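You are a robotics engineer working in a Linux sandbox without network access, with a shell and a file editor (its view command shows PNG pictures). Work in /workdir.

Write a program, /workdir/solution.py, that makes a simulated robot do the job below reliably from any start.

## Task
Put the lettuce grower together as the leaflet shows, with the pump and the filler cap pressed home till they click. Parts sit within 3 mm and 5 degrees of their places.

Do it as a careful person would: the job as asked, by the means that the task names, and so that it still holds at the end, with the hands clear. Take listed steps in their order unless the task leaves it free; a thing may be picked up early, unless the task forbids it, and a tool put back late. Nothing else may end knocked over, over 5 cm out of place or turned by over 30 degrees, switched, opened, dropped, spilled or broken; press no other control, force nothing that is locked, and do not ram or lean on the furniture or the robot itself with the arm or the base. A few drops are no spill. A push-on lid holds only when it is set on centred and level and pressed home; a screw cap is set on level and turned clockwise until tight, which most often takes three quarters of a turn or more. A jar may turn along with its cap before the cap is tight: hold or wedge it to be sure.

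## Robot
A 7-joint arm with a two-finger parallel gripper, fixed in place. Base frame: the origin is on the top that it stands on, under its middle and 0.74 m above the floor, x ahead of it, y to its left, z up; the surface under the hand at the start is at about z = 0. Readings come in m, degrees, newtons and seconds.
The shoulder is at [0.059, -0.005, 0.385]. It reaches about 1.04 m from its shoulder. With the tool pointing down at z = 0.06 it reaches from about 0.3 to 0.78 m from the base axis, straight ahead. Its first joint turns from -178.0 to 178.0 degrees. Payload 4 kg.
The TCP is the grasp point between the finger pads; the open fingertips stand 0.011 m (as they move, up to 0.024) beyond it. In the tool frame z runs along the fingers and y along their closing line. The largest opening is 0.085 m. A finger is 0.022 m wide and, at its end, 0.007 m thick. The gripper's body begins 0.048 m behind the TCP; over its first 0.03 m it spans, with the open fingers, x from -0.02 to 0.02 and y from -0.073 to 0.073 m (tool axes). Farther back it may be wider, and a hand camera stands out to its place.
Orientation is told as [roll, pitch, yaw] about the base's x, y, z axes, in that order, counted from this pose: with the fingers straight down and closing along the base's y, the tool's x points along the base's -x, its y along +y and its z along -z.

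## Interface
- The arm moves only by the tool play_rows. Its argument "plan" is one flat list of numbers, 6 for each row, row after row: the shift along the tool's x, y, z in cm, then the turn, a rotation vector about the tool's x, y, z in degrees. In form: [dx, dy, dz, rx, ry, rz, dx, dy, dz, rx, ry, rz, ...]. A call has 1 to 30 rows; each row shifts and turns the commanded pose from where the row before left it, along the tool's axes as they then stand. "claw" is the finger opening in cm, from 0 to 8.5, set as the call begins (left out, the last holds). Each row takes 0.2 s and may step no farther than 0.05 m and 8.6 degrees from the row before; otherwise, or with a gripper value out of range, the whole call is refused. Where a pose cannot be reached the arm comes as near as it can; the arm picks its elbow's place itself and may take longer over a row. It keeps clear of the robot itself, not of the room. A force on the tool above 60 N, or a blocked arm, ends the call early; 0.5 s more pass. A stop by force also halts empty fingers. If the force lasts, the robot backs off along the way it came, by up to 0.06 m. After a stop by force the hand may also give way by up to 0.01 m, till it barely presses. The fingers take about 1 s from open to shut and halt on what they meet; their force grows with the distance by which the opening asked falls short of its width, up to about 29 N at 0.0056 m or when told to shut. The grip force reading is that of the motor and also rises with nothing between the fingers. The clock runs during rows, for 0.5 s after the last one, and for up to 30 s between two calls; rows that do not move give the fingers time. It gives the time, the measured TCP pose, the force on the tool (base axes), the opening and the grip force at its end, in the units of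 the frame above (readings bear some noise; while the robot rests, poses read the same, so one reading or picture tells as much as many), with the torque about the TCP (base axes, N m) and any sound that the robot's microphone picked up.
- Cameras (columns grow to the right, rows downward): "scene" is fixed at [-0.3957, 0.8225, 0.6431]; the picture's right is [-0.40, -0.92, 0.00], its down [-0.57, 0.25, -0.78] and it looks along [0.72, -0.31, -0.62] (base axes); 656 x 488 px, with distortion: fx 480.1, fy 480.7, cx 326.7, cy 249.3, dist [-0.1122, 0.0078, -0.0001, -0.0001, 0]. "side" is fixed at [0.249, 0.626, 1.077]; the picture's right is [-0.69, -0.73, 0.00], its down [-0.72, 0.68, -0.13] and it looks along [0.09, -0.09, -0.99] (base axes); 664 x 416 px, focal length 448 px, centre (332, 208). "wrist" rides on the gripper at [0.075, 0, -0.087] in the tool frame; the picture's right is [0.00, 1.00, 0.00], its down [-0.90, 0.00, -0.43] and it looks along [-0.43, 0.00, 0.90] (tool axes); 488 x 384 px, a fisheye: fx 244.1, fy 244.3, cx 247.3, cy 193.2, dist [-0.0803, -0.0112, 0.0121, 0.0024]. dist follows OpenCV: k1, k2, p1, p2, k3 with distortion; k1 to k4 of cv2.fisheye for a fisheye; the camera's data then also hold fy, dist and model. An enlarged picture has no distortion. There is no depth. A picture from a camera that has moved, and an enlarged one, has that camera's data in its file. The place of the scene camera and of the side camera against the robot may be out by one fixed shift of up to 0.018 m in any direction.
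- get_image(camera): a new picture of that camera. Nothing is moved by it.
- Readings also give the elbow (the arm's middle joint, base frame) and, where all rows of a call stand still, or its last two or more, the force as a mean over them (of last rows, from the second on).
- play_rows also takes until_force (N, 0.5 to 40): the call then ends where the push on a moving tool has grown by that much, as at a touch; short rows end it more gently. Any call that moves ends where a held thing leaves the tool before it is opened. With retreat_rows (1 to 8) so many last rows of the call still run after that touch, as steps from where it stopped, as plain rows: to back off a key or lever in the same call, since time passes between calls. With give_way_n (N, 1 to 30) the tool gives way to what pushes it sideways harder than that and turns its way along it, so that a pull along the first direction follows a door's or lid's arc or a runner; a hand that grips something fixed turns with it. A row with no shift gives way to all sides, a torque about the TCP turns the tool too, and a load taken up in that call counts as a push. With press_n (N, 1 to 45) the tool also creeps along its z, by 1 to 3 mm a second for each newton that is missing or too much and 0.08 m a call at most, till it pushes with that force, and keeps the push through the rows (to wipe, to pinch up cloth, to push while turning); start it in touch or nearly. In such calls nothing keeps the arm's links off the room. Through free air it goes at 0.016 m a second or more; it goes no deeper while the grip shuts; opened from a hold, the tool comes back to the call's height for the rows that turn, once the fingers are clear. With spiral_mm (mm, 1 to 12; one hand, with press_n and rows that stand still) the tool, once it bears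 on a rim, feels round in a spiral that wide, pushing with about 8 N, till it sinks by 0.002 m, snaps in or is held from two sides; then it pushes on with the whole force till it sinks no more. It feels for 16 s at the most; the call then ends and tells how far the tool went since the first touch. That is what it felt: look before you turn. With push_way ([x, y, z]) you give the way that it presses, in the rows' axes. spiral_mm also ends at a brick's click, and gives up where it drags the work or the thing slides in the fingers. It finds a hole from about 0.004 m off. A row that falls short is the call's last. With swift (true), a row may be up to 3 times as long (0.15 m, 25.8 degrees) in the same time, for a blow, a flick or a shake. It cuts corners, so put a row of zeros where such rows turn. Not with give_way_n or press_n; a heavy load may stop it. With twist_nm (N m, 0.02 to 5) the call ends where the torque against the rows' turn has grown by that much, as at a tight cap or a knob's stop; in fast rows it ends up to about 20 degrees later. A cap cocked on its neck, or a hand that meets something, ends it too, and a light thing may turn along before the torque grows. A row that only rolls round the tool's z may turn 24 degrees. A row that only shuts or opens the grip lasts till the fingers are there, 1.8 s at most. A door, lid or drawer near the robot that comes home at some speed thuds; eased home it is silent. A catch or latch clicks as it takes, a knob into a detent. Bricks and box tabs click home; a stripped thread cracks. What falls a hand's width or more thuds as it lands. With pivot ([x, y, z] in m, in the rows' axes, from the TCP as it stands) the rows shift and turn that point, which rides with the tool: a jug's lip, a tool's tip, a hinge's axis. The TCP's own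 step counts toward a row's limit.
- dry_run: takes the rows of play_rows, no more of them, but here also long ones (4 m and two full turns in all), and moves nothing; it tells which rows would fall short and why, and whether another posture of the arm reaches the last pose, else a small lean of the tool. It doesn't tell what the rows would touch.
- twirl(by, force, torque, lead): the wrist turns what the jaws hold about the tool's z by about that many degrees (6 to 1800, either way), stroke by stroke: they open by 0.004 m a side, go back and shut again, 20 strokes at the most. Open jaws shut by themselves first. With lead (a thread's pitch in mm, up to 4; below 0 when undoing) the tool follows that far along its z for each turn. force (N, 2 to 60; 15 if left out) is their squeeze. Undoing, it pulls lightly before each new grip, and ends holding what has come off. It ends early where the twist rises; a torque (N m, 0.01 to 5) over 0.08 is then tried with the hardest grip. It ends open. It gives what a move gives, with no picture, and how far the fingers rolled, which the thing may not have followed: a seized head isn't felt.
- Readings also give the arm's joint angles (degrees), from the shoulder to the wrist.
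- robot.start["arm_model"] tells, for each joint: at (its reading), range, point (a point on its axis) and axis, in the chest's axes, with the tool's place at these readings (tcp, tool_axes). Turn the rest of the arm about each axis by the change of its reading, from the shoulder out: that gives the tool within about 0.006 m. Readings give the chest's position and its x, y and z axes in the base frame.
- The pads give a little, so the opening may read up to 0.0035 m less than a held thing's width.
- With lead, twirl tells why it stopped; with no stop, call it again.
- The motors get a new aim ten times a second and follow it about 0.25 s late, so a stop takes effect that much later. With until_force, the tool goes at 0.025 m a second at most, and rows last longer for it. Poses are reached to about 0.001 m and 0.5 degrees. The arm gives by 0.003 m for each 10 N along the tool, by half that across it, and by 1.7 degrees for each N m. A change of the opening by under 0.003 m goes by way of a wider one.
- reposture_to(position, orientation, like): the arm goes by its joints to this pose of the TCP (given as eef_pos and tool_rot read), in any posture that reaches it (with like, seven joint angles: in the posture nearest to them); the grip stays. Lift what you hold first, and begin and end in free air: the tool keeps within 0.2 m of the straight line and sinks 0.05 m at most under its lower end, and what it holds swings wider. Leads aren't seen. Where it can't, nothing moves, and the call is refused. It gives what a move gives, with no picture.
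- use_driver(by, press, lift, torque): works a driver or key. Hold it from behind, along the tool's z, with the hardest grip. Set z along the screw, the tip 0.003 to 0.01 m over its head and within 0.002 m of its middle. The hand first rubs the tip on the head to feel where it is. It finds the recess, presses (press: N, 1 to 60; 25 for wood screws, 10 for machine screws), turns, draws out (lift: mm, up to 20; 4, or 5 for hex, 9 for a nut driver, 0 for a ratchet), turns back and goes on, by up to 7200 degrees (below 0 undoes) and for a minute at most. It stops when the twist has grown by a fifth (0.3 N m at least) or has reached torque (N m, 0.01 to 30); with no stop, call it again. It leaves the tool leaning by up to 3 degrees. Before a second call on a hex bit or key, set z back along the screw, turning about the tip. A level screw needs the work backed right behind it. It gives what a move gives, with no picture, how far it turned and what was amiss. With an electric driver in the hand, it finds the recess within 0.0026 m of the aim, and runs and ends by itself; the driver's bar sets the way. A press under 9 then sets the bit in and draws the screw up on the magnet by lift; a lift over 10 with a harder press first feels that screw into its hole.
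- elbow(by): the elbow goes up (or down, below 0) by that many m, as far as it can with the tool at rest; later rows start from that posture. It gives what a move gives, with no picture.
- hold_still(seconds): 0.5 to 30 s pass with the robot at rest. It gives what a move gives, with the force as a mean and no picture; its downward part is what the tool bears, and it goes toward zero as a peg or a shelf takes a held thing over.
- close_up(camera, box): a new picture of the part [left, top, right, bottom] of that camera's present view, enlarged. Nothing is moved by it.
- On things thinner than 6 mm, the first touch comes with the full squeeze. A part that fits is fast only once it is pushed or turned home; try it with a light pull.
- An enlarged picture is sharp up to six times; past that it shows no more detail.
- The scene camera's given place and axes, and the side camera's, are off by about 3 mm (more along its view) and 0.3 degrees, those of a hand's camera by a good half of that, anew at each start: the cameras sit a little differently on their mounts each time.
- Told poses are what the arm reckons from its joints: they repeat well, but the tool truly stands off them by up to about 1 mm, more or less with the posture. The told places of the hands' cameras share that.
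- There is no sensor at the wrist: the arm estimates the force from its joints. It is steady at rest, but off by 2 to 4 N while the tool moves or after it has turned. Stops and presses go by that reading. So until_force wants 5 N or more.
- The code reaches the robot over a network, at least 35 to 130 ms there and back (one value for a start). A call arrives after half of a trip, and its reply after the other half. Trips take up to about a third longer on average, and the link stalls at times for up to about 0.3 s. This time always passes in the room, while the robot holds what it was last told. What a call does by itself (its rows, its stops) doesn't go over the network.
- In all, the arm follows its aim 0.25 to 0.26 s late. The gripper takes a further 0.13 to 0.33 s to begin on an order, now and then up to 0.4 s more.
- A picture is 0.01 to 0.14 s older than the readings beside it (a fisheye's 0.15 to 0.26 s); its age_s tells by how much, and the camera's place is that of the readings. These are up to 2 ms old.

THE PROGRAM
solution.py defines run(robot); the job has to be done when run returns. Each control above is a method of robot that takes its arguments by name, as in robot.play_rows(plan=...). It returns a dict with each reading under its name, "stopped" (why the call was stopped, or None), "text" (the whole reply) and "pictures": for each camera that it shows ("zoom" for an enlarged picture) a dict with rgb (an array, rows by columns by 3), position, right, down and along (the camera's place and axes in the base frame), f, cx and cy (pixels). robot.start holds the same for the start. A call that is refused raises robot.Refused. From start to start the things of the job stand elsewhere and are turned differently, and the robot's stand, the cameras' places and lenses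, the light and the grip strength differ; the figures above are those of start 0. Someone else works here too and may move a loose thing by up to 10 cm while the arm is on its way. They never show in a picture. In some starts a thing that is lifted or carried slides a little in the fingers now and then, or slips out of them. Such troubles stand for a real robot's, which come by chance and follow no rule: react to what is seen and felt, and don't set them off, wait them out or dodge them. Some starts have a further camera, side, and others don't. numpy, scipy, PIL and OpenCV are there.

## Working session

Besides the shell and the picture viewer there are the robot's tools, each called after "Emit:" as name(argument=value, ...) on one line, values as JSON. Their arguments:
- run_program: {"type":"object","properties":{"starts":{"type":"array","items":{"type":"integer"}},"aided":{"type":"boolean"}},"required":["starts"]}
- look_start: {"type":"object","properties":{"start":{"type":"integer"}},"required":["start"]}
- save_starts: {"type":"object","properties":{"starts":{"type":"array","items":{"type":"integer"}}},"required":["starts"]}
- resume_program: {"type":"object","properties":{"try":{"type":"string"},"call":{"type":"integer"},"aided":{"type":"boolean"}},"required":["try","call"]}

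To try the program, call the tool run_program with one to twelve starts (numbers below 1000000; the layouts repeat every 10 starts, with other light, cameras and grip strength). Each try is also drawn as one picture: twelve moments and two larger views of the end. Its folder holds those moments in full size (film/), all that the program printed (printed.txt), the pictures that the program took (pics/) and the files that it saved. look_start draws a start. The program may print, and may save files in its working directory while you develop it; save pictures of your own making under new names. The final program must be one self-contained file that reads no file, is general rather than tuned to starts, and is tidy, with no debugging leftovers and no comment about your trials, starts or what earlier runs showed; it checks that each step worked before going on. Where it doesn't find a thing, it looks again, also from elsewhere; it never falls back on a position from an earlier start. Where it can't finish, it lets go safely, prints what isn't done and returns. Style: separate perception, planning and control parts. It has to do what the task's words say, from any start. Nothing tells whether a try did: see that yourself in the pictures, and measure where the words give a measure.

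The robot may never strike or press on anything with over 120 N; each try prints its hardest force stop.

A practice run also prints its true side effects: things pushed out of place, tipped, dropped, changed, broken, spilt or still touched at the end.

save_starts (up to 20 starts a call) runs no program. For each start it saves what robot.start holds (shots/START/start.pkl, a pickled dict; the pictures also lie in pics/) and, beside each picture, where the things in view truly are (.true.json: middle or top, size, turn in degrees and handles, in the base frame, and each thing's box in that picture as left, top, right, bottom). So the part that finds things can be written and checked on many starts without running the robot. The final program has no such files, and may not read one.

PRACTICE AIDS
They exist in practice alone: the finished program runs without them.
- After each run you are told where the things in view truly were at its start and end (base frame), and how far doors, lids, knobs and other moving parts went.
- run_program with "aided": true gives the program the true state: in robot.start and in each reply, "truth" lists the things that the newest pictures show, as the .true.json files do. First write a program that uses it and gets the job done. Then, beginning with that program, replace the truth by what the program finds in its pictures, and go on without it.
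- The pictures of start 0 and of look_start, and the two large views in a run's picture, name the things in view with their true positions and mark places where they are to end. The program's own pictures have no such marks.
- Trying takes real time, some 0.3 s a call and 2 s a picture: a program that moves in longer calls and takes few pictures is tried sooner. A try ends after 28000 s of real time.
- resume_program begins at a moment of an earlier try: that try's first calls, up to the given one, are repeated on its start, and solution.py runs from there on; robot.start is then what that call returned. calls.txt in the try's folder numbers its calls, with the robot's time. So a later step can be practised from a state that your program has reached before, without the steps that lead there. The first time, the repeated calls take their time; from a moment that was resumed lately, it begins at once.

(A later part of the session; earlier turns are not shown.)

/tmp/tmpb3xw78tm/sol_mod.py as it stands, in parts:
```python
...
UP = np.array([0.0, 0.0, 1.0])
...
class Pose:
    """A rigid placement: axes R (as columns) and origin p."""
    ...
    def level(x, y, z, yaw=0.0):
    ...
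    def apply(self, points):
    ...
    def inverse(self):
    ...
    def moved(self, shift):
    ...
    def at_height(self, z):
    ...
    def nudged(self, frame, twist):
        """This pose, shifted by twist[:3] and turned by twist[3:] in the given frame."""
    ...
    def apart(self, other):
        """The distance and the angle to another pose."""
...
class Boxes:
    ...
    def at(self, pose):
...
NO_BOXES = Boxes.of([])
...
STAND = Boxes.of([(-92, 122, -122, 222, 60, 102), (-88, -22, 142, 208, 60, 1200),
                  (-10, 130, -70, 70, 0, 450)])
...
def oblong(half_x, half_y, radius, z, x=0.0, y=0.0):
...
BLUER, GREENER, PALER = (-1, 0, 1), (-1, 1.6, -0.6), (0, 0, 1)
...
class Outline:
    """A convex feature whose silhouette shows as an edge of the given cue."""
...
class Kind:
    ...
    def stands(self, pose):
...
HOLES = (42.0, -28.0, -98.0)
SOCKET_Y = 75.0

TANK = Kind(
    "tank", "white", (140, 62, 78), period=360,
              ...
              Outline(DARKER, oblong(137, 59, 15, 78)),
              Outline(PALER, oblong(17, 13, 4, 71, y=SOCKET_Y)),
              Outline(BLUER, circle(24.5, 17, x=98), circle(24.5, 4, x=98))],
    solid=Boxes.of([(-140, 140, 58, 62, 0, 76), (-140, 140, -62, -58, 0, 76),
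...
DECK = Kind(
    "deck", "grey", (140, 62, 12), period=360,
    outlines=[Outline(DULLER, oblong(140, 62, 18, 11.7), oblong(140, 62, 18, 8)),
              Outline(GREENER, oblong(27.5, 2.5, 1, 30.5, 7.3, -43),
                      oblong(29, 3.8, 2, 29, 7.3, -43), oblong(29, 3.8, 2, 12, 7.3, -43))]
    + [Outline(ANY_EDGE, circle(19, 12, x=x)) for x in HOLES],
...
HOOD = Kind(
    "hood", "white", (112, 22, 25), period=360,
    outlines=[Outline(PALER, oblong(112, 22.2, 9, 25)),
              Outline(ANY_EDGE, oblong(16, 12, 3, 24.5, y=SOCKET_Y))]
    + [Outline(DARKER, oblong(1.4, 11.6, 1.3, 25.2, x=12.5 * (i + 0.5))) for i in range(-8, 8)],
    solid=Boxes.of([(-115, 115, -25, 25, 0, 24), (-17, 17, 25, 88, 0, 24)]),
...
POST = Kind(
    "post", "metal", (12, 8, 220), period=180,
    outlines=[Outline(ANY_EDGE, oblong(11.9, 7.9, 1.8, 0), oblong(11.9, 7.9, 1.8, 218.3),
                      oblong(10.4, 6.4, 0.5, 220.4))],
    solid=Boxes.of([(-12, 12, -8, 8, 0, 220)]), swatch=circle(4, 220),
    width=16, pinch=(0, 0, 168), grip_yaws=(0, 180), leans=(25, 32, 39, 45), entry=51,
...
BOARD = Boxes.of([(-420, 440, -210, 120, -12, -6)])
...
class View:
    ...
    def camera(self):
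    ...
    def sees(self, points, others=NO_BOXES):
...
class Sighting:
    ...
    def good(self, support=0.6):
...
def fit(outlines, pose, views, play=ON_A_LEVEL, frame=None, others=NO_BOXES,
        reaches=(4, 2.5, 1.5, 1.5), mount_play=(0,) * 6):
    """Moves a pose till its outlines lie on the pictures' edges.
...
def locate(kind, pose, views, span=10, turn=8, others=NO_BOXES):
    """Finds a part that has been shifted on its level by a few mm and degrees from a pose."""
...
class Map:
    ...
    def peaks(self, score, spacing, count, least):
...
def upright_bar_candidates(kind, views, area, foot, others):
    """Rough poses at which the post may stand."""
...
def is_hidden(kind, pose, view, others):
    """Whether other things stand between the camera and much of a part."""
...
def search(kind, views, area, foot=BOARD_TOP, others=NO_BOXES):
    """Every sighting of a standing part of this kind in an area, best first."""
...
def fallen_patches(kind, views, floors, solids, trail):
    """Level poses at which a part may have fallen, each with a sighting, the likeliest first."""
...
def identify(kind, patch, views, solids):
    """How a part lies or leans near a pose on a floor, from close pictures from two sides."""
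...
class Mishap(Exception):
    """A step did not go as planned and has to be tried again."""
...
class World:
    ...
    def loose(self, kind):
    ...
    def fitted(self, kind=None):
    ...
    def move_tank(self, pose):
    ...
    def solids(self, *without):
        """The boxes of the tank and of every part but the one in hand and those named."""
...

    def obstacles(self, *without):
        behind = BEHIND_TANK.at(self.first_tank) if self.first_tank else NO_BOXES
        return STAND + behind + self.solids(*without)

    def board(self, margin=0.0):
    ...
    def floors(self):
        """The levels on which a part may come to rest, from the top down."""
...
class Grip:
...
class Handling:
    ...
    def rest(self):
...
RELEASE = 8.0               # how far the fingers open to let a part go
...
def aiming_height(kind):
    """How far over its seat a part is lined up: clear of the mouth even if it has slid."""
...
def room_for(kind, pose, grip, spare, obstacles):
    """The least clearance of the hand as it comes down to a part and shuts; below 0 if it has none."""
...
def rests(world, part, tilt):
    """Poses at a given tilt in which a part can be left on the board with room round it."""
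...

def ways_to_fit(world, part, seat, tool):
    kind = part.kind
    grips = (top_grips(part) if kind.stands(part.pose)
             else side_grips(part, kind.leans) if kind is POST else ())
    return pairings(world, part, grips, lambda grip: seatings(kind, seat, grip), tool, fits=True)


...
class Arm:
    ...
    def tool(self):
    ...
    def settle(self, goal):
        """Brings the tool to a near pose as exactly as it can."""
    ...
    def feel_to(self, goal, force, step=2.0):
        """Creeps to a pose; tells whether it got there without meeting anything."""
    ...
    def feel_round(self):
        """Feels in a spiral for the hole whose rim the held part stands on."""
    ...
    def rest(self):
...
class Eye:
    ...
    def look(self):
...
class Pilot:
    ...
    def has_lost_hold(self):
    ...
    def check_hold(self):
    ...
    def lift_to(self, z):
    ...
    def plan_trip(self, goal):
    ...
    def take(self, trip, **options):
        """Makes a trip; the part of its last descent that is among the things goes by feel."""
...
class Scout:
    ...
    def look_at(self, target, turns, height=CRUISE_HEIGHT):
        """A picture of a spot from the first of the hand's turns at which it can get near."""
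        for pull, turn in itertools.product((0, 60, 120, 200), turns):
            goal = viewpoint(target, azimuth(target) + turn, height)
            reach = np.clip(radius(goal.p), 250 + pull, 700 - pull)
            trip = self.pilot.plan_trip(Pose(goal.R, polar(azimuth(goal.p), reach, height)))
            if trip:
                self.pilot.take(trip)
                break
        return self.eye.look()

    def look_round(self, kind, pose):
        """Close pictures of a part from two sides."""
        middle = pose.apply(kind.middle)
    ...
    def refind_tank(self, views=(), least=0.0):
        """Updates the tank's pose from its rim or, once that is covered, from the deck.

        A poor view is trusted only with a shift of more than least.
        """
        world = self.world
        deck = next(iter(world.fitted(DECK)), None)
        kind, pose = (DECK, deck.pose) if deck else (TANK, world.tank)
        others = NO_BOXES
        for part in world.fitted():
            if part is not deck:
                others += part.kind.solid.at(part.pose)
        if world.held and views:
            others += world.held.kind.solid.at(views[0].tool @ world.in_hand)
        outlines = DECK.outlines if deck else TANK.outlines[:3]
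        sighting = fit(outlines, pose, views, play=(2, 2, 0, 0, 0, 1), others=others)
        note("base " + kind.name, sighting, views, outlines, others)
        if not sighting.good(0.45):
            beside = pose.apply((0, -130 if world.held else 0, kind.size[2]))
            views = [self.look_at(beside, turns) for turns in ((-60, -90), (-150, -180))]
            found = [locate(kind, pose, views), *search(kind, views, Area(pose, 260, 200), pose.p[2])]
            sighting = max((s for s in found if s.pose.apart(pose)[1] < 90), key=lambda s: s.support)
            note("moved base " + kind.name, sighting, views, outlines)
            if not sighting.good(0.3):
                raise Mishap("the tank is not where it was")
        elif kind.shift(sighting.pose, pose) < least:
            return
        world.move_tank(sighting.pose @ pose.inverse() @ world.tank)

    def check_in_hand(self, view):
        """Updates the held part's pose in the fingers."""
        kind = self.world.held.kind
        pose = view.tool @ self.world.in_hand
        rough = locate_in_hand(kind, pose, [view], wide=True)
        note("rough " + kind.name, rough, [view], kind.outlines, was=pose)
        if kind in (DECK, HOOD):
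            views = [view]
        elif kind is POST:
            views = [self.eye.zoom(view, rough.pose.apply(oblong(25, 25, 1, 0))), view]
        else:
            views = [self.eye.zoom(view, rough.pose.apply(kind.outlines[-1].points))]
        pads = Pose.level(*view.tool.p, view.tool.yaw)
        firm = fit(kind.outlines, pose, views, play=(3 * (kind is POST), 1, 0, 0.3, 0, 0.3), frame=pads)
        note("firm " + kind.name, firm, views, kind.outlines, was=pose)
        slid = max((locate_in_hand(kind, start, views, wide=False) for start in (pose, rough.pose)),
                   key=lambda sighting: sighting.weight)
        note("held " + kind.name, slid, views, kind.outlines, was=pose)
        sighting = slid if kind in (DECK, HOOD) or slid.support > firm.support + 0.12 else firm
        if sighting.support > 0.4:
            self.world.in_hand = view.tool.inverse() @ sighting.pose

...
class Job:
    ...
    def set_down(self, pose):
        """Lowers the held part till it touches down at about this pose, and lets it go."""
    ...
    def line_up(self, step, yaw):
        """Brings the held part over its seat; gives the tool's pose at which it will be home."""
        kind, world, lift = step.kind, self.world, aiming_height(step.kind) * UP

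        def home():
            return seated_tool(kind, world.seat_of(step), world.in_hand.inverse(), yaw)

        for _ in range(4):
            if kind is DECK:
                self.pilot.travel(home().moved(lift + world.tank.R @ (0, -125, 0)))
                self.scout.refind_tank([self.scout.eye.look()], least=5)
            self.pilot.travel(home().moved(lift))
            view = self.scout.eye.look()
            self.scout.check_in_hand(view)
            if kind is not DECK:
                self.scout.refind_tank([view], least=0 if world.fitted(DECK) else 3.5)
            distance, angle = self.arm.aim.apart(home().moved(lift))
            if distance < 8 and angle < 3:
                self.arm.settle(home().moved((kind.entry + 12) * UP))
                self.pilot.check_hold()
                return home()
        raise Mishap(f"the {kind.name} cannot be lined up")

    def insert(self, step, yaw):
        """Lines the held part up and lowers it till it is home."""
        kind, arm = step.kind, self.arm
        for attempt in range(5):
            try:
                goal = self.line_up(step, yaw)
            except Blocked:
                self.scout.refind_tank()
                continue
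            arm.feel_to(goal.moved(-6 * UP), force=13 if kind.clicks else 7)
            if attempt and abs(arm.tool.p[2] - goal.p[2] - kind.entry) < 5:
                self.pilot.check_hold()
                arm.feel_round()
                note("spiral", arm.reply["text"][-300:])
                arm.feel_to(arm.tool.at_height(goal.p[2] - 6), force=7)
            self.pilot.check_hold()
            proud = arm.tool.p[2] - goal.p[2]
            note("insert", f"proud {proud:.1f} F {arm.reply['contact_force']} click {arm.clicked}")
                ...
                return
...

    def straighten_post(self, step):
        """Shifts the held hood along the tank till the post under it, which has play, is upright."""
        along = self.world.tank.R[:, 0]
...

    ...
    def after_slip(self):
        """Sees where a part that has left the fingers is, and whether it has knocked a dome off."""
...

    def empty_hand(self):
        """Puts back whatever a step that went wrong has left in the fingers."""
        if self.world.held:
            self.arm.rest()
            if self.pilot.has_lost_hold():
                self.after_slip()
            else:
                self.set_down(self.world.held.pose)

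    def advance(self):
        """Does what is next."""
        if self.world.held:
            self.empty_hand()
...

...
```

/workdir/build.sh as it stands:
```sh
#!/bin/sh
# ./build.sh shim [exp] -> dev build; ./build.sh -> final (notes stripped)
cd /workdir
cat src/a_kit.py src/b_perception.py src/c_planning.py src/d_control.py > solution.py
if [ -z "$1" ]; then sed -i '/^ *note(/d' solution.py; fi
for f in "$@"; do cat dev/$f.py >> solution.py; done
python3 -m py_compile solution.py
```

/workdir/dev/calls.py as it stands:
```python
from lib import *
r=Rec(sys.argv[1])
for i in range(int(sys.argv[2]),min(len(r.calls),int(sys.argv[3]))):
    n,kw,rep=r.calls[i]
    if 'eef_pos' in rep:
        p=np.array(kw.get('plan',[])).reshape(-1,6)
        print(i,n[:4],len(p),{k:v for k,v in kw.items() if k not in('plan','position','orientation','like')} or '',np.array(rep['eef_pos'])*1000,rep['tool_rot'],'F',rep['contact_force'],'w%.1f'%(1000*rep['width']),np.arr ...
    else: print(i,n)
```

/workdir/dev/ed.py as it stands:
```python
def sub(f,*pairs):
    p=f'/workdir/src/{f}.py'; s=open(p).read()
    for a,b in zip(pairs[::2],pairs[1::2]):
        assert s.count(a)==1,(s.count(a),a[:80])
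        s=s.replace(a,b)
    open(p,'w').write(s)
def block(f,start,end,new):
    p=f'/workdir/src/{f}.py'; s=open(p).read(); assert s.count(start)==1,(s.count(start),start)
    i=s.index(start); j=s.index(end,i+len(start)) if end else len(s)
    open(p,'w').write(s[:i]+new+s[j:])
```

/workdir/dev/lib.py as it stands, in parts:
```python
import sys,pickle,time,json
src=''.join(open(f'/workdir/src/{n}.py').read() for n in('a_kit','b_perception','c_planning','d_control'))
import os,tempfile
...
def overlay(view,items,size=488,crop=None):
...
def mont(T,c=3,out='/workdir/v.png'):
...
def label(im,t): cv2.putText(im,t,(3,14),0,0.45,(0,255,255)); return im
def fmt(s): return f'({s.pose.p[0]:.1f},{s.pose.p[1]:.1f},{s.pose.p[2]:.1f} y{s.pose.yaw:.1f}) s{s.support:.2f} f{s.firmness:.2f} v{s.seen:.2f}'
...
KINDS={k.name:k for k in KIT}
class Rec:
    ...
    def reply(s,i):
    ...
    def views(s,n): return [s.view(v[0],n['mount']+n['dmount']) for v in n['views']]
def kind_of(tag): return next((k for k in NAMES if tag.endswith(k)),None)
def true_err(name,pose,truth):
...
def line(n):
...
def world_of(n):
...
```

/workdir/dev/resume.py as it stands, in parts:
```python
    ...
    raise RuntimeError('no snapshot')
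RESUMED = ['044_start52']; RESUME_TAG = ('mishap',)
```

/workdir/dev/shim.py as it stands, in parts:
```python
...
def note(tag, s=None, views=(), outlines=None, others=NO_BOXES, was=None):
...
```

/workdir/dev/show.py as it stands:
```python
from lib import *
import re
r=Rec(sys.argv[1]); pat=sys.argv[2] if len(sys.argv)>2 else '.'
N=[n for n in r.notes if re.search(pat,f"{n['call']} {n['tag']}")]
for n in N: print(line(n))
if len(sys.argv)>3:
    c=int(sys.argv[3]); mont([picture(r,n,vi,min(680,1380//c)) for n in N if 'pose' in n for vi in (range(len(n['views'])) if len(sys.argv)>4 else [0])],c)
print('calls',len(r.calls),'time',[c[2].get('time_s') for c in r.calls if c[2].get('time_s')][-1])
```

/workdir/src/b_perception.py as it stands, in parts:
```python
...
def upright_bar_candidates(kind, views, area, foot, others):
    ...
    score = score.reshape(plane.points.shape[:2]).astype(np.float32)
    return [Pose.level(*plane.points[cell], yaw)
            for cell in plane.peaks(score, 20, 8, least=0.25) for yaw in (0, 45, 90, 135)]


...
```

```bash
cd /workdir/dev; python3 - <<'E'
from ed import *
sub('a_kit','''SOCKET_Y = 75.0
''','''SOCKET_Y = 75.0
SOCKET = Outline(PALER, oblong(17, 13, 4, 71, y=SOCKET_Y))
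''','''              Outline(PALER, oblong(17, 13, 4, 71, y=SOCKET_Y)),
''','''              SOCKET,
''')
sub('c_planning','''def ways_to_fit(''','''def parking_places(world, tool, width):
    """Poses on the board at which the hand can leave what it holds, the least turn first."""
    part, grip = world.held, Grip(world.in_hand.inverse(), width)
    obstacles = world.obstacles() + BOARD.at(world.first_tank)
    return sorted((pose for pose in rests(world, part, 0)
                   if room_for(part.kind, pose, grip, RELEASE, obstacles) > -1),
                  key=lambda pose: tool.apart(pose @ grip.pose)[1])


def ways_to_fit(''')
sub('d_control','''                self.pilot.take(trip)
                break
        return self.eye.look()
''','''                self.pilot.take(trip)
                break
        view = self.eye.look()
        view.blockers += self.world.load(view.tool)
        return view
''','''        if world.held and views:
            others += world.held.kind.solid.at(views[0].tool @ world.in_hand)
''','''        if views:
            others += world.load(views[0].tool)
''','''        if not sighting.good(0.45):
            beside''','''        if views and sighting.seen < 0.15:
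            return
        if not sighting.good(0.45):
            beside''','''        A poor view is trusted only with a shift of more than least.
''','''        A poor view is trusted only with a shift of more than least; a blocked one changes nothing.
''','''    def check_in_hand(self, view):''','''    def refind_socket(self, view):
        """Corrects the tank's pose by the post's socket, since the deck has play on the tank."""
        world = self.world
        rim = world.tank.apply(SOCKET.points)
        zoom = self.eye.zoom(view, rim)
        sighting = fit([SOCKET], world.tank, [zoom], (3, 3, 0, 0, 0, 0), Pose(p=rim.mean(0)),
                       world.load(view.tool), reaches=(2.5, 1.5, 1, 1))
        note("socket tank", sighting, [zoom], [SOCKET], world.load(view.tool), was=world.tank)
        if sighting.good(0.5):
            world.move_tank(sighting.pose)

    def check_in_hand(self, view):''')
sub('c_planning','''    def obstacles(self, *without):''','''    def load(self, tool):
        """The boxes of what the hand holds, at a pose of the tool."""
        return self.held.kind.solid.at(tool @ self.in_hand) if self.held else NO_BOXES

    def obstacles(self, *without):''')
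sub('d_control','''                self.scout.refind_tank([view], least=0 if world.fitted(DECK) else 3.5)
''','''                self.scout.refind_tank([view], least=0 if world.fitted(DECK) else 3.5)
            if kind is POST:
                self.scout.refind_socket(view)
''','''                self.arm.settle(home().moved((kind.entry + 12) * UP))
                self.pilot.check_hold()
                return home()
''','''                return home()
''')
block('d_control','    def insert(self, step, yaw):','    def straighten_post','''    def lower_into(self, kind, goal, search):
        """Lowers the held part to its seat, feeling for it if asked; tells how proud it stands."""
        arm = self.arm
        arm.settle(goal.moved((kind.entry + 12) * UP))
        self.pilot.check_hold()
        arm.feel_to(goal.moved(-6 * UP), force=13 if kind.clicks else 7)
        if search and abs(arm.tool.p[2] - goal.p[2] - kind.entry) < 5:
            self.pilot.check_hold()
            arm.feel_round()
            note("spiral", arm.reply["text"][-300:])
            arm.feel_to(arm.tool.at_height(goal.p[2] - 6), force=7)
        self.pilot.check_hold()
        return arm.tool.p[2] - goal.p[2]

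    def insert(self, step, yaw):
        """Lines the held part up and lowers it till it is home.

        A spiral would turn the long post in the fingers, so it is aimed anew instead:
        the touch on the rim tells how high it is held, and later tries are a little aside.
        """
        kind, arm, world = step.kind, self.arm, self.world
        for attempt, aside in enumerate((0, 0, 2, -2, 4, -4)):
            try:
                goal = self.line_up(step, yaw)
            except Blocked:
                self.scout.refind_tank()
                continue
            if kind is POST:
                goal = goal.moved(aside * world.tank.R[:, 0])
            proud = self.lower_into(kind, goal, search=attempt and kind is not POST)
            note("insert", f"proud {proud:.1f} F {arm.reply['contact_force']} click {arm.clicked}")
            if -4.5 < proud < (25 if kind is POST else 3.5) or kind.clicks and arm.clicked:
                return
            if kind is POST and proud > kind.entry - 8:
                world.in_hand = world.in_hand @ Pose(p=(kind.entry - 1 - proud) * UP)
            self.pilot.lift_to(goal.p[2] + aiming_height(kind))
        raise Mishap(f"the {kind.name} does not go into its place")

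''')
block('d_control','    def empty_hand(self):','    def advance','''    def empty_hand(self):
        """Sets down whatever a step that went wrong has left in the fingers."""
        arm, world = self.arm, self.world
        arm.rest()
        if self.pilot.has_lost_hold():
            return self.after_slip()
        grip, lift = world.in_hand.inverse(), aiming_height(world.held.kind) * UP
        places = (pose for pose in parking_places(world, arm.aim, arm.width)
                  if self.pilot.plan_trip((pose @ grip).moved(lift)))
        self.set_down(next(places, world.held.pose))

''')
E
cat > t_post72.py <<'E'
from lib import *
for run in ('048_start72','048_start70'):
    r=Rec(run); n=[n for n in r.notes if n['tag']=='survey post'][1]; w=world_of(n); V=r.views(n)
    C=[c for c in r.notes if c['tag']=='calibrate'][0]; V2=[r.view(v[0],n['mount']) for v in C['views']]
    for VV in (V,V+V2):
        t=time.time(); F=search(POST,VV,w.board(margin=40),others=STAND)
        print(run,len(VV),[(fmt(s),round(s.weight,2)) for s in F[:3]],round(time.time()-t,1))
    print([p.p for p in upright_bar_candidates(POST,V,w.board(margin=40),12,STAND)[::4]])
    P=Pose.level(687,553,12,0); print(fmt(locate(POST,P,V,turn=22,others=STAND)),[ (v.camera.p,round(v.sees(P.apply(np.linspace((0,0,0),(0,0,220),8))).mean(),1)) for v in V+V2])
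E
python3 t_post72.py
```

```text
048_start72 4 [('(717.5,553.2,12.0 y-6.6) s0.59 f0.42 v0.71', np.float64(0.8)), ('(705.6,550.8,12.0 y154.5) s0.47 f0.25 v0.73', np.float64(0.59)), ('(516.9,443.4,12.0 y29.9) s0.43 f0.30 v0.82', np.float64(0.58))] 5.0
048_start72 8 [('(516.4,443.9,12.0 y54.4) s0.35 f0.27 v0.62', np.float64(0.44)), ('(524.4,354.9,12.0 y148.3) s0.35 f0.32 v0.55', np.float64(0.42)), ('(598.0,444.2,12.0 y58.5) s0.41 f0.23 v0.51', np.float64(0.4))] 8.7
[array([725.8, 551.2,  12. ]), array([761.8, 555.2,  12. ]), array([610.3, 370.8,  12. ]), array([678.4, 355. ,  12. ]), array([514.1, 446.6,  12. ]), array([610.2, 434.8,  12. ]), array([774.6, 259.3,  12. ]), array([522.3, 362.6,  12. ])]
(687.3,554.0,12.0 y1.4) s0.70 f0.54 v0.77 [(array([631.7, 420.1, 438.2]), np.float64(0.4)), (array([505.3, 552.9, 438.5]), np.float64(1.0)), (array([322.5, 622.1, 438.8]), np.float64(1.0)), (array([-22. , 572.2, 438.7]), np.float64(0.9)), (array([361.5, 350.4, 303.9]), np.float64(0.1)), (array([382.9, 430.4, 304.5]), np.float64(0.0)), (array([307.9, 466.2, 304. ]), np.float64(0.2)), (array([260. , 398.6, 304.6]), np.float64(0.1))]
048_start70 4 [('(695.2,551.3,12.0 y0.0) s0.73 f0.36 v0.75', np.float64(0.91)), ('(712.6,548.2,12.0 y71.0) s0.55 f0.23 v0.70', np.float64(0.67)), ('(676.5,358.6,12.0 y149.1) s0.42 f0.40 v0.72', np.float64(0.62))] 4.3
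048_start70 8 [('(687.3,550.6,12.0 y173.1) s0.65 f0.46 v0.38', np.float64(0.53)), ('(219.5,335.6,12.0 y109.1) s0.29 f0.26 v0.79', np.float64(0.42)), ('(516.7,442.8,12.0 y57.3) s0.35 f0.24 v0.60', np.float64(0.41))] 6.3
[array([710. , 549.1,  12. ]), array([666. , 365.1,  12. ]), array([610. , 369.1,  12. ]), array([762. , 553.1,  12. ]), array([514., 445.,  12.]), array([610. , 433.1,  12. ]), array([530. , 353.1,  12. ]), array([234., 557.,  12.])]
(686.8,552.0,12.0 y1.7) s0.77 f0.70 v0.75 [(array([628.4, 419.2, 438.7]), np.float64(0.2)), (array([502.1, 550.7, 439.1]), np.float64(1.0)), (array([317.6, 623.5, 439.3]), np.float64(1.0)), (array([-25.1, 575.6, 439. ]), np.float64(0.8)), (array([362. , 354.6, 302.8]), np.float64(0.1)), (array([379.9, 435.1, 302.9]), np.float64(0.0)), (array([303.8, 466.8, 303.5]), np.float64(0.2)), (array([259.2, 396.9, 303.2]), np.float64(0.1))]
```

```bash
cd /workdir/dev; cat > t_post72.py <<'E'
from lib import *
import glob
for d in sorted(glob.glob('/workdir/runs/048*')+glob.glob('/workdir/runs/031*')+glob.glob('/workdir/runs/044*')):
    run=d.split('/')[-1]
    r=Rec(run); n=[n for n in r.notes if n['tag']=='survey post'][-1]; w=world_of(n); V=r.views(n)
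    P=Pose(*n['pose']); e0=true_err('post',P,n['truth'])
    if e0 is None or np.linalg.norm(e0[0])>60: continue
    t=time.time()
    S2=[locate(POST,Pose.level(*(P.p+(x,y,0)),P.yaw),V,turn=22,others=STAND) for x,y in ((-20,0),(20,0),(-40,0))]
    b=max(S2,key=lambda s:s.weight)
    C=upright_bar_candidates(POST,V,w.board(margin=40),12,STAND)
    out=[]
    for c in C[:8]:
        a=locate(POST,c,V,span=44,turn=0,others=STAND); out.append(locate(POST,a.pose,V,turn=22,others=STAND))
    a=max(out,key=lambda s:s.weight)
    print(run[-7:],e0[0],round(n['q'][0],2),'| two-stage',true_err('post',a.pose,n['truth'])[0],round(a.weight,2),'| near',true_err('post',b.pose,n['truth'])[0],round(b.weight,2),flush=True)
E
python3 t_post72.py
```

```text
start42 [ 0.  -0.5  0. ] 0.71 | two-stage [-0.1 -0.8  0. ] 0.92 | near [-12.2  -1.7   0. ] 0.79
start43 [-0.6 -1.3  0. ] 0.62 | two-stage [-0.6 -1.3  0. ] 0.91 | near [ 8.3 -6.1  0. ] 0.7
start49 [ 3.  -1.5  0. ] 0.66 | two-stage [ 1.3 -1.4  0. ] 0.87 | near [ 9.8 -2.9  0. ] 0.88
start50 [ 5.2 -1.4  0. ] 0.64 | two-stage [-0.2 -0.7  0. ] 0.92 | near [-0.4 -1.   0. ] 1.04
start51 [ 0.2 -0.1  0. ] 0.67 | two-stage [ 0.2 -0.1 -0. ] 0.92 | near [-12.   -1.2   0. ] 0.69
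start52 [10.6 -1.5  0. ] 0.68 | two-stage [ 1.1 -0.   0. ] 0.96 | near [1.  0.1 0. ] 0.97
start53 [-0.8  1.5  0. ] 0.68 | two-stage [-0.8  1.5  0. ] 0.99 | near [-12.5   0.2   0. ] 0.55
start64 [-0.2 -0.7  0. ] 0.66 | two-stage [-0.2 -0.7  0. ] 0.95 | near [ 5.2 -2.4 -0. ] 0.71
start65 [-1.1  0.9  0. ] 0.65 | two-stage [-1.   0.9  0. ] 0.93 | near [ 4.1 -0.7  0. ] 0.61
start66 [ 0.2 -0.5  0. ] 0.71 | two-stage [ 0.1 -0.5  0. ] 1.02 | near [ 5.2 -2.1  0. ] 0.72
start67 [0.9 0.4 0. ] 0.69 | two-stage [ 1.3  0.3 -0. ] 0.98 | near [ 6.5 -1.4  0. ] 0.71
start68 [-0.2  1.2  0. ] 0.68 | two-stage [-0.2  1.2  0. ] 0.99 | near [ 7.3 -1.   0. ] 0.56
start69 [-0.1 -1.2  0. ] 0.68 | two-stage [-0.3 -1.3  0. ] 1.0 | near [ 0.6 -2.2  0. ] 0.89
start70 [ 8.2 -1.7  0. ] 0.73 | two-stage [-0.2 -0.8  0. ] 1.13 | near [-1.2 -2.   0. ] 0.97
start71 [0.3 1.1 0. ] 0.72 | two-stage [0.3 1.1 0. ] 1.05 | near [ 7.6 -0.9  0. ] 0.57
start72 [30.5  0.2  0. ] 0.59 | two-stage [0.2 1.2 0. ] 1.06 | near [0.  0.4 0. ] 0.98
start73 [0.4 0.7 0. ] 0.68 | two-stage [0.4 0.6 0. ] 1.02 | near [ 5.3 -1.   0. ] 0.74
start74 [-0.5  1.4  0. ] 0.72 | two-stage [-0.4  1.4  0. ] 1.05 | near [ 3.1 -0.   0. ] 0.82
start75 [-0.9 -0.   0. ] 0.68 | two-stage [-0.9 -0.   0. ] 0.96 | near [ 3.5 -1.5  0. ] 0.77
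```

```bash
cd /workdir/dev; python3 - <<'E'
from ed import *
sub('b_perception','''    return [Pose.level(*plane.points[cell], yaw)
            for cell in plane.peaks(score, 20, 8, least=0.25) for yaw in (0, 45, 90, 135)]
''','''    poses = [Pose.level(*plane.points[cell], yaw)
             for cell in plane.peaks(score, 20, 8, least=0.25) for yaw in (0, 45, 90, 135)]
    # Its sides hardly tell how far off it is, so the best poses are also slid till its top fits.
    return poses + [locate(kind, pose, views, span=44, turn=0, others=others).pose for pose in poses[:8]]
''')
s=open('resume.py').read()
s=s[:s.index('RESUMED = [')]+"RESUMED = ['048_start69', '048_start65', '048_start70']; RESUME_TAG = ('refind',)\n"
open('resume.py','w').write(s)
E
cd ..; ./build.sh shim resume x4; sed -n 274,278p runs/048_start69/calls.txt;  sed -n 361,365p runs/048_start65/calls.txt
```

```text
274 447.0 s get_image
275 447.1 s close_up
276 448.6 s play_rows
277 449.9 s play_rows
278 451.1 s play_rows
361 595.8 s play_rows
362 596.6 s play_rows
363 596.6 s get_image
364 598.0 s play_rows
365 599.1 s play_rows
```

Emit:
resume_program(try="048_start69", call=276, aided=true)

```text
start 69: the program ran to its end; ended at 530 s after 54 calls; force stops 0; side effects: none; picture: runs/049_start69/film.png
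truly, at the start (base frame, m): grow deck middle [0.088, 0.448, 0.027], turned -90.0 degrees; net basket middle [0.522, 0.353, 0.04], turned -180.0 degrees; seed pod middle [0.517, 0.443, 0.043], turned -180.0 degrees; clear dome middle [0.402, 0.553, 0.031], turned -180.0 degrees; net basket middle [0.602, 0.353, 0.04], turned -180.0 degrees; seed pod middle [0.597, 0.443, 0.043], turned -180.0 degrees; clear dome middle [0.487, 0.553, 0.031], turned -180.0 degrees; net basket middle [0.682, 0.353, 0.04], turned -180.0 degrees; seed pod middle [0.677, 0.443, 0.043], turned -180.0 degrees; clear dome middle [0.572, 0.553, 0.031], turned -180.0 degrees; lamp post middle [0.687, 0.553, 0.122], turned -180.0 degrees; lamp hood middle [-0.061, 0.453, 0.024], turned -90.0 degrees; water pump middle [0.217, 0.548, 0.036], turned -180.0 degrees; filler cap middle [0.297, 0.548, 0.02], turned -180.0 degrees; grower tank middle [0.322, 0.395, 0.051], turned -180.0 degrees
truly, at the end (base frame, m): grow deck middle [0.322, 0.407, 0.097], turned -180.0 degrees; net basket middle [0.281, 0.407, 0.082], turned 179.0 degrees; seed pod middle [0.28, 0.408, 0.089], turned 179.0 degrees; clear dome middle [0.281, 0.407, 0.116], turned 179.0 degrees; net basket middle [0.35, 0.407, 0.082], turned 180.0 degrees; seed pod middle [0.349, 0.407, 0.089], turned 180.0 degrees; clear dome middle [0.349, 0.407, 0.116], turned 180.0 degrees; net basket middle [0.421, 0.408, 0.082], turned -179.0 degrees; seed pod middle [0.42, 0.408, 0.089], turned -180.0 degrees; clear dome middle [0.421, 0.408, 0.116], turned -179.0 degrees; lamp post middle [0.322, 0.334, 0.142], turned -180.0 degrees; lamp hood middle [0.322, 0.379, 0.242], turned -180.0 degrees; water pump middle [0.224, 0.408,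 0.044], turned 180.0 degrees; filler cap middle [0.217, 0.407, 0.102], turned 180.0 degrees; grower tank middle [0.322, 0.395, 0.051], turned -180.0 degrees; grower board middle [0.312, 0.453, 0.019], turned -180.0 degrees
resumed 048_start69 276
The grower is put together.
```

Emit:
resume_program(try="048_start65", call=363, aided=true)

```text
start 65: the program ran to its end; ended at 773 s after 75 calls; force stops 0; side effects: none; picture: runs/050_start65/film.png
truly, at the start (base frame, m): grow deck middle [0.138, 0.298, 0.027], turned -90.0 degrees; net basket middle [0.572, 0.203, 0.04], turned -180.0 degrees; seed pod middle [0.567, 0.293, 0.043], turned -180.0 degrees; clear dome middle [0.452, 0.403, 0.031], turned -180.0 degrees; net basket middle [0.652, 0.203, 0.04], turned -180.0 degrees; seed pod middle [0.647, 0.293, 0.043], turned -180.0 degrees; clear dome middle [0.537, 0.403, 0.031], turned -180.0 degrees; net basket middle [0.732, 0.203, 0.04], turned -180.0 degrees; seed pod middle [0.727, 0.293, 0.043], turned -180.0 degrees; clear dome middle [0.622, 0.403, 0.031], turned -180.0 degrees; lamp post middle [0.737, 0.403, 0.122], turned -180.0 degrees; lamp hood middle [-0.012, 0.303, 0.024], turned -90.0 degrees; water pump middle [0.267, 0.398, 0.036], turned -180.0 degrees; filler cap middle [0.347, 0.398, 0.02], turned -180.0 degrees; grower board middle [0.362, 0.303, 0.019], turned -180.0 degrees; grower tank middle [0.372, 0.245, 0.051], turned -180.0 degrees
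truly, at the end (base frame, m): grow deck middle [0.372, 0.258, 0.097], turned -180.0 degrees; net basket middle [0.331, 0.257, 0.082], turned -172.0 degrees; seed pod middle [0.33, 0.256, 0.089], turned 180.0 degrees; clear dome middle [0.33, 0.257, 0.116], turned -180.0 degrees; net basket middle [0.4, 0.257, 0.082], turned 171.0 degrees; seed pod middle [0.401, 0.257, 0.089], turned 180.0 degrees; clear dome middle [0.401, 0.257, 0.116], turned -156.0 degrees; net basket middle [0.471, 0.258, 0.082], turned 171.0 degrees; seed pod middle [0.47, 0.258, 0.089], turned -179.0 degrees; clear dome middle [0.472, 0.258, 0.116], turned 179.0 degrees; lamp post middle [0.372, 0.184, 0.142], turned 180.0 degrees; lamp hood middle [0.372, 0.23, 0.242], turned -180.0 degrees; water pump middle [0.274, 0.258, 0.044], turned -180.0 degrees; filler cap middle [0.267, 0.258, 0.102], turned -180.0 degrees; grower tank middle [0.372, 0.245, 0.051], turned 180.0 degrees; grower board middle [0.362, 0.303, 0.019], turned -180.0 degrees
resumed 048_start65 363
5 Setback with the hood: the arm finds no way to change its posture
The grower is put together.
```

```bash
cd /workdir/dev; python3 show.py 049_start69 'post|insert|socket|mishap' | cut -c1-150; python3 show.py 050_start65 | cut -c1-150; python3 calls.py 050_start65 0 8 j | cut -c1-220
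```

```text
   7 refind post       s0.84 f0.77 v0.54 err [-0.1 -0.1  0. ] y-0.9 tilt 0.0/0
  11 between post      s0.73 f0.77 v1.00 err [-0.1  0.1  0. ] y-0.9 tilt 0.0/0
  16 rough post        s0.92 f0.87 v0.78 err [-0.7  0.2 -2.2] y-0.2 tilt 1.8/0 d [ 2.   0.3 -2.4]
  17 firm post         s0.83 f0.29 v0.55 err [-0.2  0.3  0.3] y-0.2 tilt 0.3/0 d [-0.5  0.6  0. ]
  17 held post         s0.86 f0.82 v0.56 err [-0.4  0.3  0.4] y-0.2 tilt 1.3/0 d [1.3 0.6 0.1]
  18 socket tank       s0.87 f0.81 v0.78 err [ 0.2 -0.  -0. ] y-0.8 tilt 0.0/0 d [1.  0.8 0. ]
  23 insert: proud 0.2 F [1.8, 0.1, -0.2] click False
  31 verify post       s0.88 f0.75 v0.46 err [0.8 0.1 0.2] y-0.8 tilt 0.1/0 d [1.7 0.2 0.2]
  48 insert: proud 0.5 F [0.4, -0.6, -1.3] click False
calls 53 time 530.1
   5 mishap: the arm finds no way to change its posture
  13 guess hood        s0.27 f0.20 v1.00 err [-49.9 -39.2   0.3] y-80.3 tilt 0.0/0
  17 found hood        s0.23 f0.14 v1.00 err [-50.7 -40.5   0.3] y-79.7 tilt 0.0/0
  17 guess hood        s0.15 f0.10 v0.91 err [-30.6 -74.2   0.3] y-58.4 tilt 0.0/0
  21 found hood        s0.18 f0.12 v0.93 err [-36.3 -60.3   0.3] y-64.5 tilt 0.0/0
  21 guess hood        s0.14 f0.04 v0.87 err [-13.9  60.4   0.3] y-94.2 tilt 0.0/0
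  25 found hood        s0.19 f0.05 v0.99 err [-24.2  60.1   0.3] y-92.4 tilt 0.0/0
  34 guess hood        s0.47 f0.34 v0.78 err [-0.1  1.5  0.3] y-1.6 tilt 0.0/0
  38 found hood        s0.48 f0.47 v1.00 err [-3.9  0.9  0.3] y0.1 tilt 0.0/0
  38 guess hood        s0.28 f0.12 v0.96 err [-32.9  61.3   0.3] y-98.6 tilt 0.0/0
  42 found hood        s0.17 f0.05 v0.99 err [-36.5  60.9   0.3] y-94.1 tilt 0.0/0
  42 guess hood        s0.27 f0.12 v0.96 err [-33.1  61.3   0.3] y-98.7 tilt 0.0/0
  46 found hood        s0.18 f0.04 v1.00 err [-45.2  59.    0.3] y-82.6 tilt 0.0/0
  50 refind hood       s0.80 f0.45 v1.00 err [-1.2 -0.9  0.3] y0.2 tilt 0.0/0
  56 between hood      s0.72 f0.58 v1.00 err [-1.  -0.7  0.3] y0.2 tilt 0.0/0
  60 rough hood        s0.76 f0.39 v0.97 err [-0.3  2.3  0.3] y0.6 tilt 4.9/3 d [-0.9 -0.3 -3.6]
  60 firm hood         s0.36 f0.29 v0.97 err [0.6 1.4 1.3] y0.1 tilt 1.6/3 d [ 0.5 -0.   0. ]
  60 held hood         s0.76 f0.39 v0.97 err [-0.3  2.3  0.4] y0.6 tilt 4.9/3 d [-0.9 -0.3 -3.6]
  60 base deck         s0.98 f0.82 v0.22 err [-1.7 -0.6  0. ] y0.4 tilt 0.0/0
  62 rough hood        s0.67 f0.23 v0.97 err [ 0.3  0.5 -0. ] y1.2 tilt 1.8/2 d [ 0.3 -1.2  0.1]
  62 firm hood         s0.70 f0.42 v0.97 err [-0.1  2.1  0.8] y0.3 tilt 0.4/2 d [0.4 0.  0. ]
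  62 held hood         s0.68 f0.39 v0.97 err [-0.2  2.3  0.8] y0.2 tilt 0.4/2 d [0.4 0.3 0. ]
  62 base deck         s0.00 f0.00 v0.00 err [-1.7 -0.6  0. ] y0.4 tilt 0.0/0
  66 insert: proud 1.8 F [0.4, 0.6, -0.5] click False
  70 verify hood       s0.69 f0.30 v1.00 err [-0.7 -2.3 -2.4] y-0.0 tilt 0.5/4 d [0.1 0.9 0.6]
calls 71 time 773.3
0 play 11  [-15.9 372.8 349.3] [-0.1, 10.2, -1.8] F [-0.2, -1.7, -1.0] w57.9 [ 41  38 -85 103  31  70  46]  
1 repo 0  [-19.6 349.8 350.5] [-7.3, 6.3, -0.4] F [-0.3, -1.3, 0.3] w57.9 [ 58  23 -53  99  10  71  66]  
2 play 1  [-19.5 349.7 350.3] [-7.4, 6.3, -0.4] F [-0.5, -1.4, 0.3] w57.9 [ 58  23 -53 100  10  71  66]  
3 repo 0  [-21.2 356.6 350.1] [-5.3, 7.7, -0.7] F [0.2, -1.8, -0.6] w57.9 [ 66  18 -38 101   3  68  75]  
4 play 1  [-21.2 356.6 350.2] [-5.3, 7.8, -0.7] F [0.1, -1.8, -0.4] w57.9 [ 66  18 -38 101   3  68  75]  
5 get_image
6 get_image
7 play 14  [-37.8 407.8 349.6] [0.0, -0.1, -50.3] F [0.3, -3.3, -2.6] w57.9 [ 78  22 -35  94  13  68  13]  
```

```bash
cd /workdir/dev; cat > t_stand.py <<'E'
from lib import *
r=Rec('050_start65')
G=[n for n in r.notes if n['tag']=='guess hood']; F=[n for n in r.notes if n['tag']=='found hood']
for g in (G[0],G[3]):
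    w=world_of(g); V=r.views(g)
    for nm,so in (('plain',w.solids()),('stand',w.solids()+STAND)):
        P=fallen_patches(HOOD,V,w.floors(),so,[])
        print(g['call'],nm,[(true_err('hood',s.pose,g['truth'])[0][:2].round().tolist(),round(s.support,2)) for p,s in P[:3]])
f=F[3]; V=r.views(f); P=Pose(*f['pose'])
for so in (w.solids(),w.solids()+STAND):
    s=identify(HOOD,P,V,so); print(fmt(s),true_err('hood',s.pose,f['truth']))
T=[label(overlay(v,[(HOOD.outlines,s.pose,so)],460),'') for v in r.views(G[0])+V]
mont(T,2)
for run in ('048_start65','048_start66','048_start73'):
    r=Rec(run)
    for n in r.notes:
        if n['tag'] in('refind hood','refind deck','between hood','between deck'):
            k=KINDS[kind_of(n['tag'])]; w=world_of(n); V=r.views(n); part=w.loose(k)[0]; so=w.solids(part)+STAND
            s=locate(k,part.pose,V,others=so); print(line(n)[:75],'|',round(s.support,2),round(s.firmness,2),true_err(k.name,s.pose,n['truth'])[0],is_hidden(k,part.pose,V[0],so))
E
python3 t_stand.py
```

```text
13 plain [([216.0, -89.0], np.float64(0.44)), ([281.0, -87.0], np.float64(0.34)), ([216.0, -89.0], np.float64(0.43))]
13 stand [([-5.0, 3.0], np.float64(0.5)), ([216.0, -89.0], np.float64(0.44)), ([281.0, -87.0], np.float64(0.34))]
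34 plain [([-0.0, 1.0], np.float64(0.47)), ([341.0, -10.0], np.float64(0.29)), ([433.0, -107.0], np.float64(0.42))]
34 stand [([341.0, -10.0], np.float64(0.29)), ([433.0, -107.0], np.float64(0.42)), ([-55.0, -38.0], np.float64(0.29))]
(-46.9,303.8,12.0 y-89.9) s0.48 f0.47 v1.00 (array([-3.9,  0.9,  0.3]), np.float64(0.09594741558180431), 0)
(-46.9,302.8,12.0 y-90.0) s0.48 f0.44 v0.88 (array([-3.9, -0.2,  0.3]), np.float64(0.04936739678527147), 0)
  58 refind deck       s0.75 f0.53 v0.79 err [-0.8 -0.7  0. ] y0.1 tilt 0.0 | 0.84 0.76 [-0.8 -0.7  0. ] False
  64 between deck      s0.80 f0.46 v0.52 err [-0.4 -0.4  0. ] y-0.1 tilt 0. | 0.86 0.78 [-0.4 -0.4  0. ] True
 363 refind hood       s0.74 f0.39 v1.00 err [-1.2 -1.   0.3] y0.2 tilt 0.0 | 0.77 0.37 [-1.2 -1.   0.3] False
 369 between hood      s0.73 f0.59 v1.00 err [-0.8 -1.1  0.3] y0.0 tilt 0.0 | 0.75 0.58 [-0.8 -1.1  0.3] False
  65 refind deck       s0.79 f0.54 v0.80 err [-0.  -0.1  0. ] y0.0 tilt 0.0 | 0.89 0.79 [-0.  -0.1  0. ] False
  71 between deck      s0.73 f0.59 v0.54 err [-0.2  0.1  0. ] y-0.0 tilt 0. | 0.77 0.67 [-0.2  0.4  0. ] True
 319 refind hood       s0.81 f0.53 v1.00 err [ 0.7 -0.9  0.3] y0.0 tilt 0.0 | 0.84 0.55 [ 0.7 -0.9  0.3] False
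 325 between hood      s0.89 f0.67 v1.00 err [ 0.5 -0.8  0.3] y-0.0 tilt 0. | 0.77 0.44 [-2.  -0.8  0.3] False
  49 refind deck       s0.87 f0.64 v0.79 err [-0.5  0.5  0. ] y-0.1 tilt 0. | 0.98 0.92 [-0.5  0.5  0. ] False
  54 between deck      s0.88 f0.53 v0.53 err [-0.6  1.1  0. ] y-0.2 tilt 0. | 0.94 0.87 [-0.6  1.1  0. ] True
 314 refind hood       s0.79 f0.47 v1.00 err [-0.2  1.1  0.3] y-0.1 tilt 0. | 0.81 0.51 [-0.2  1.1  0.3] False
 318 between hood      s0.94 f0.66 v1.00 err [0.5 1.1 0.3] y-0.1 tilt 0.0/0 | 0.93 0.66 [0.5 1.1 0.3] False
```

View /workdir/v.png

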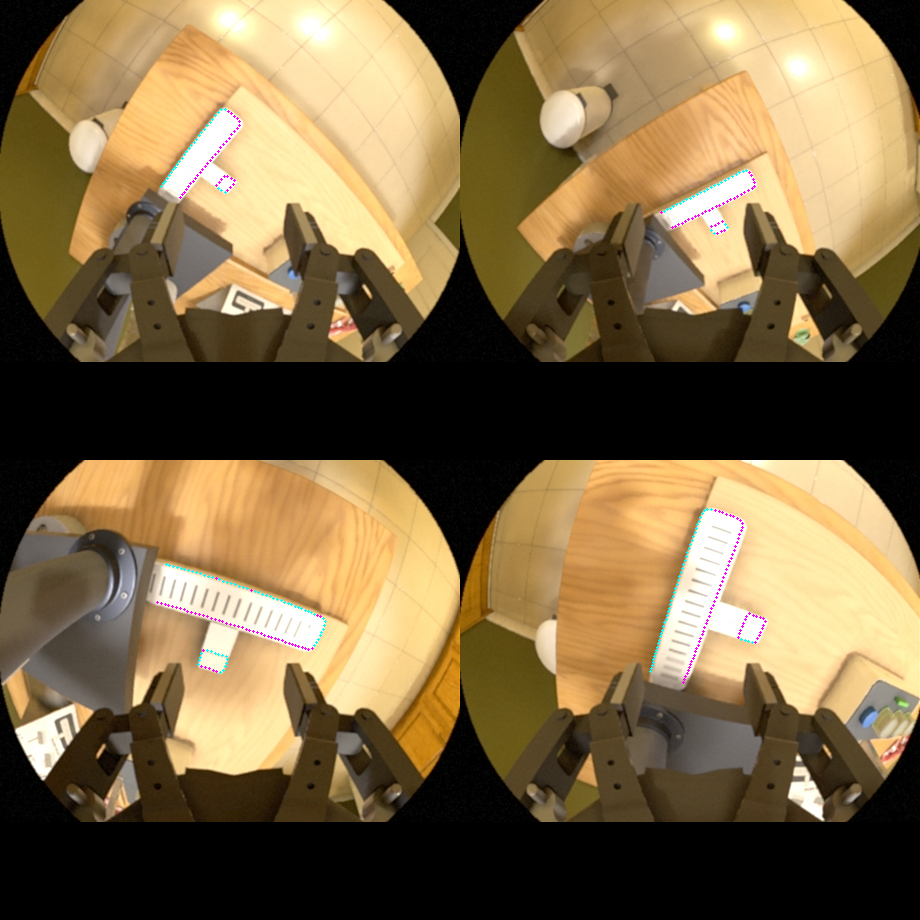

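```bash
cd /workdir/dev; cat > x5.py <<'E'

# experiment: fail the first insertion of each kind; hold the post other than believed
def experiment(job):
    w = job.world; insert = job.insert; done = set(); rng = np.random.default_rng()
    def failing(step, yaw):
        if step.kind not in done:
            done.add(step.kind); job.line_up(step, yaw)
            raise Mishap('forced')
        if step.kind is POST:
            pads = Pose.level(*job.arm.tool.p, job.arm.tool.yaw)
            tw = (0, 0, rng.uniform(-8, 8), 0, rng.uniform(-4, 4), 0); print('post twist', np.round(tw, 1))
            w.in_hand = job.arm.tool.inverse() @ (job.arm.tool @ w.in_hand).nudged(pads, tw)
        return insert(step, yaw)
    job.insert = failing
    job.run()
E
cd ..; ./build.sh shim x5
```

```text
(no output)
```

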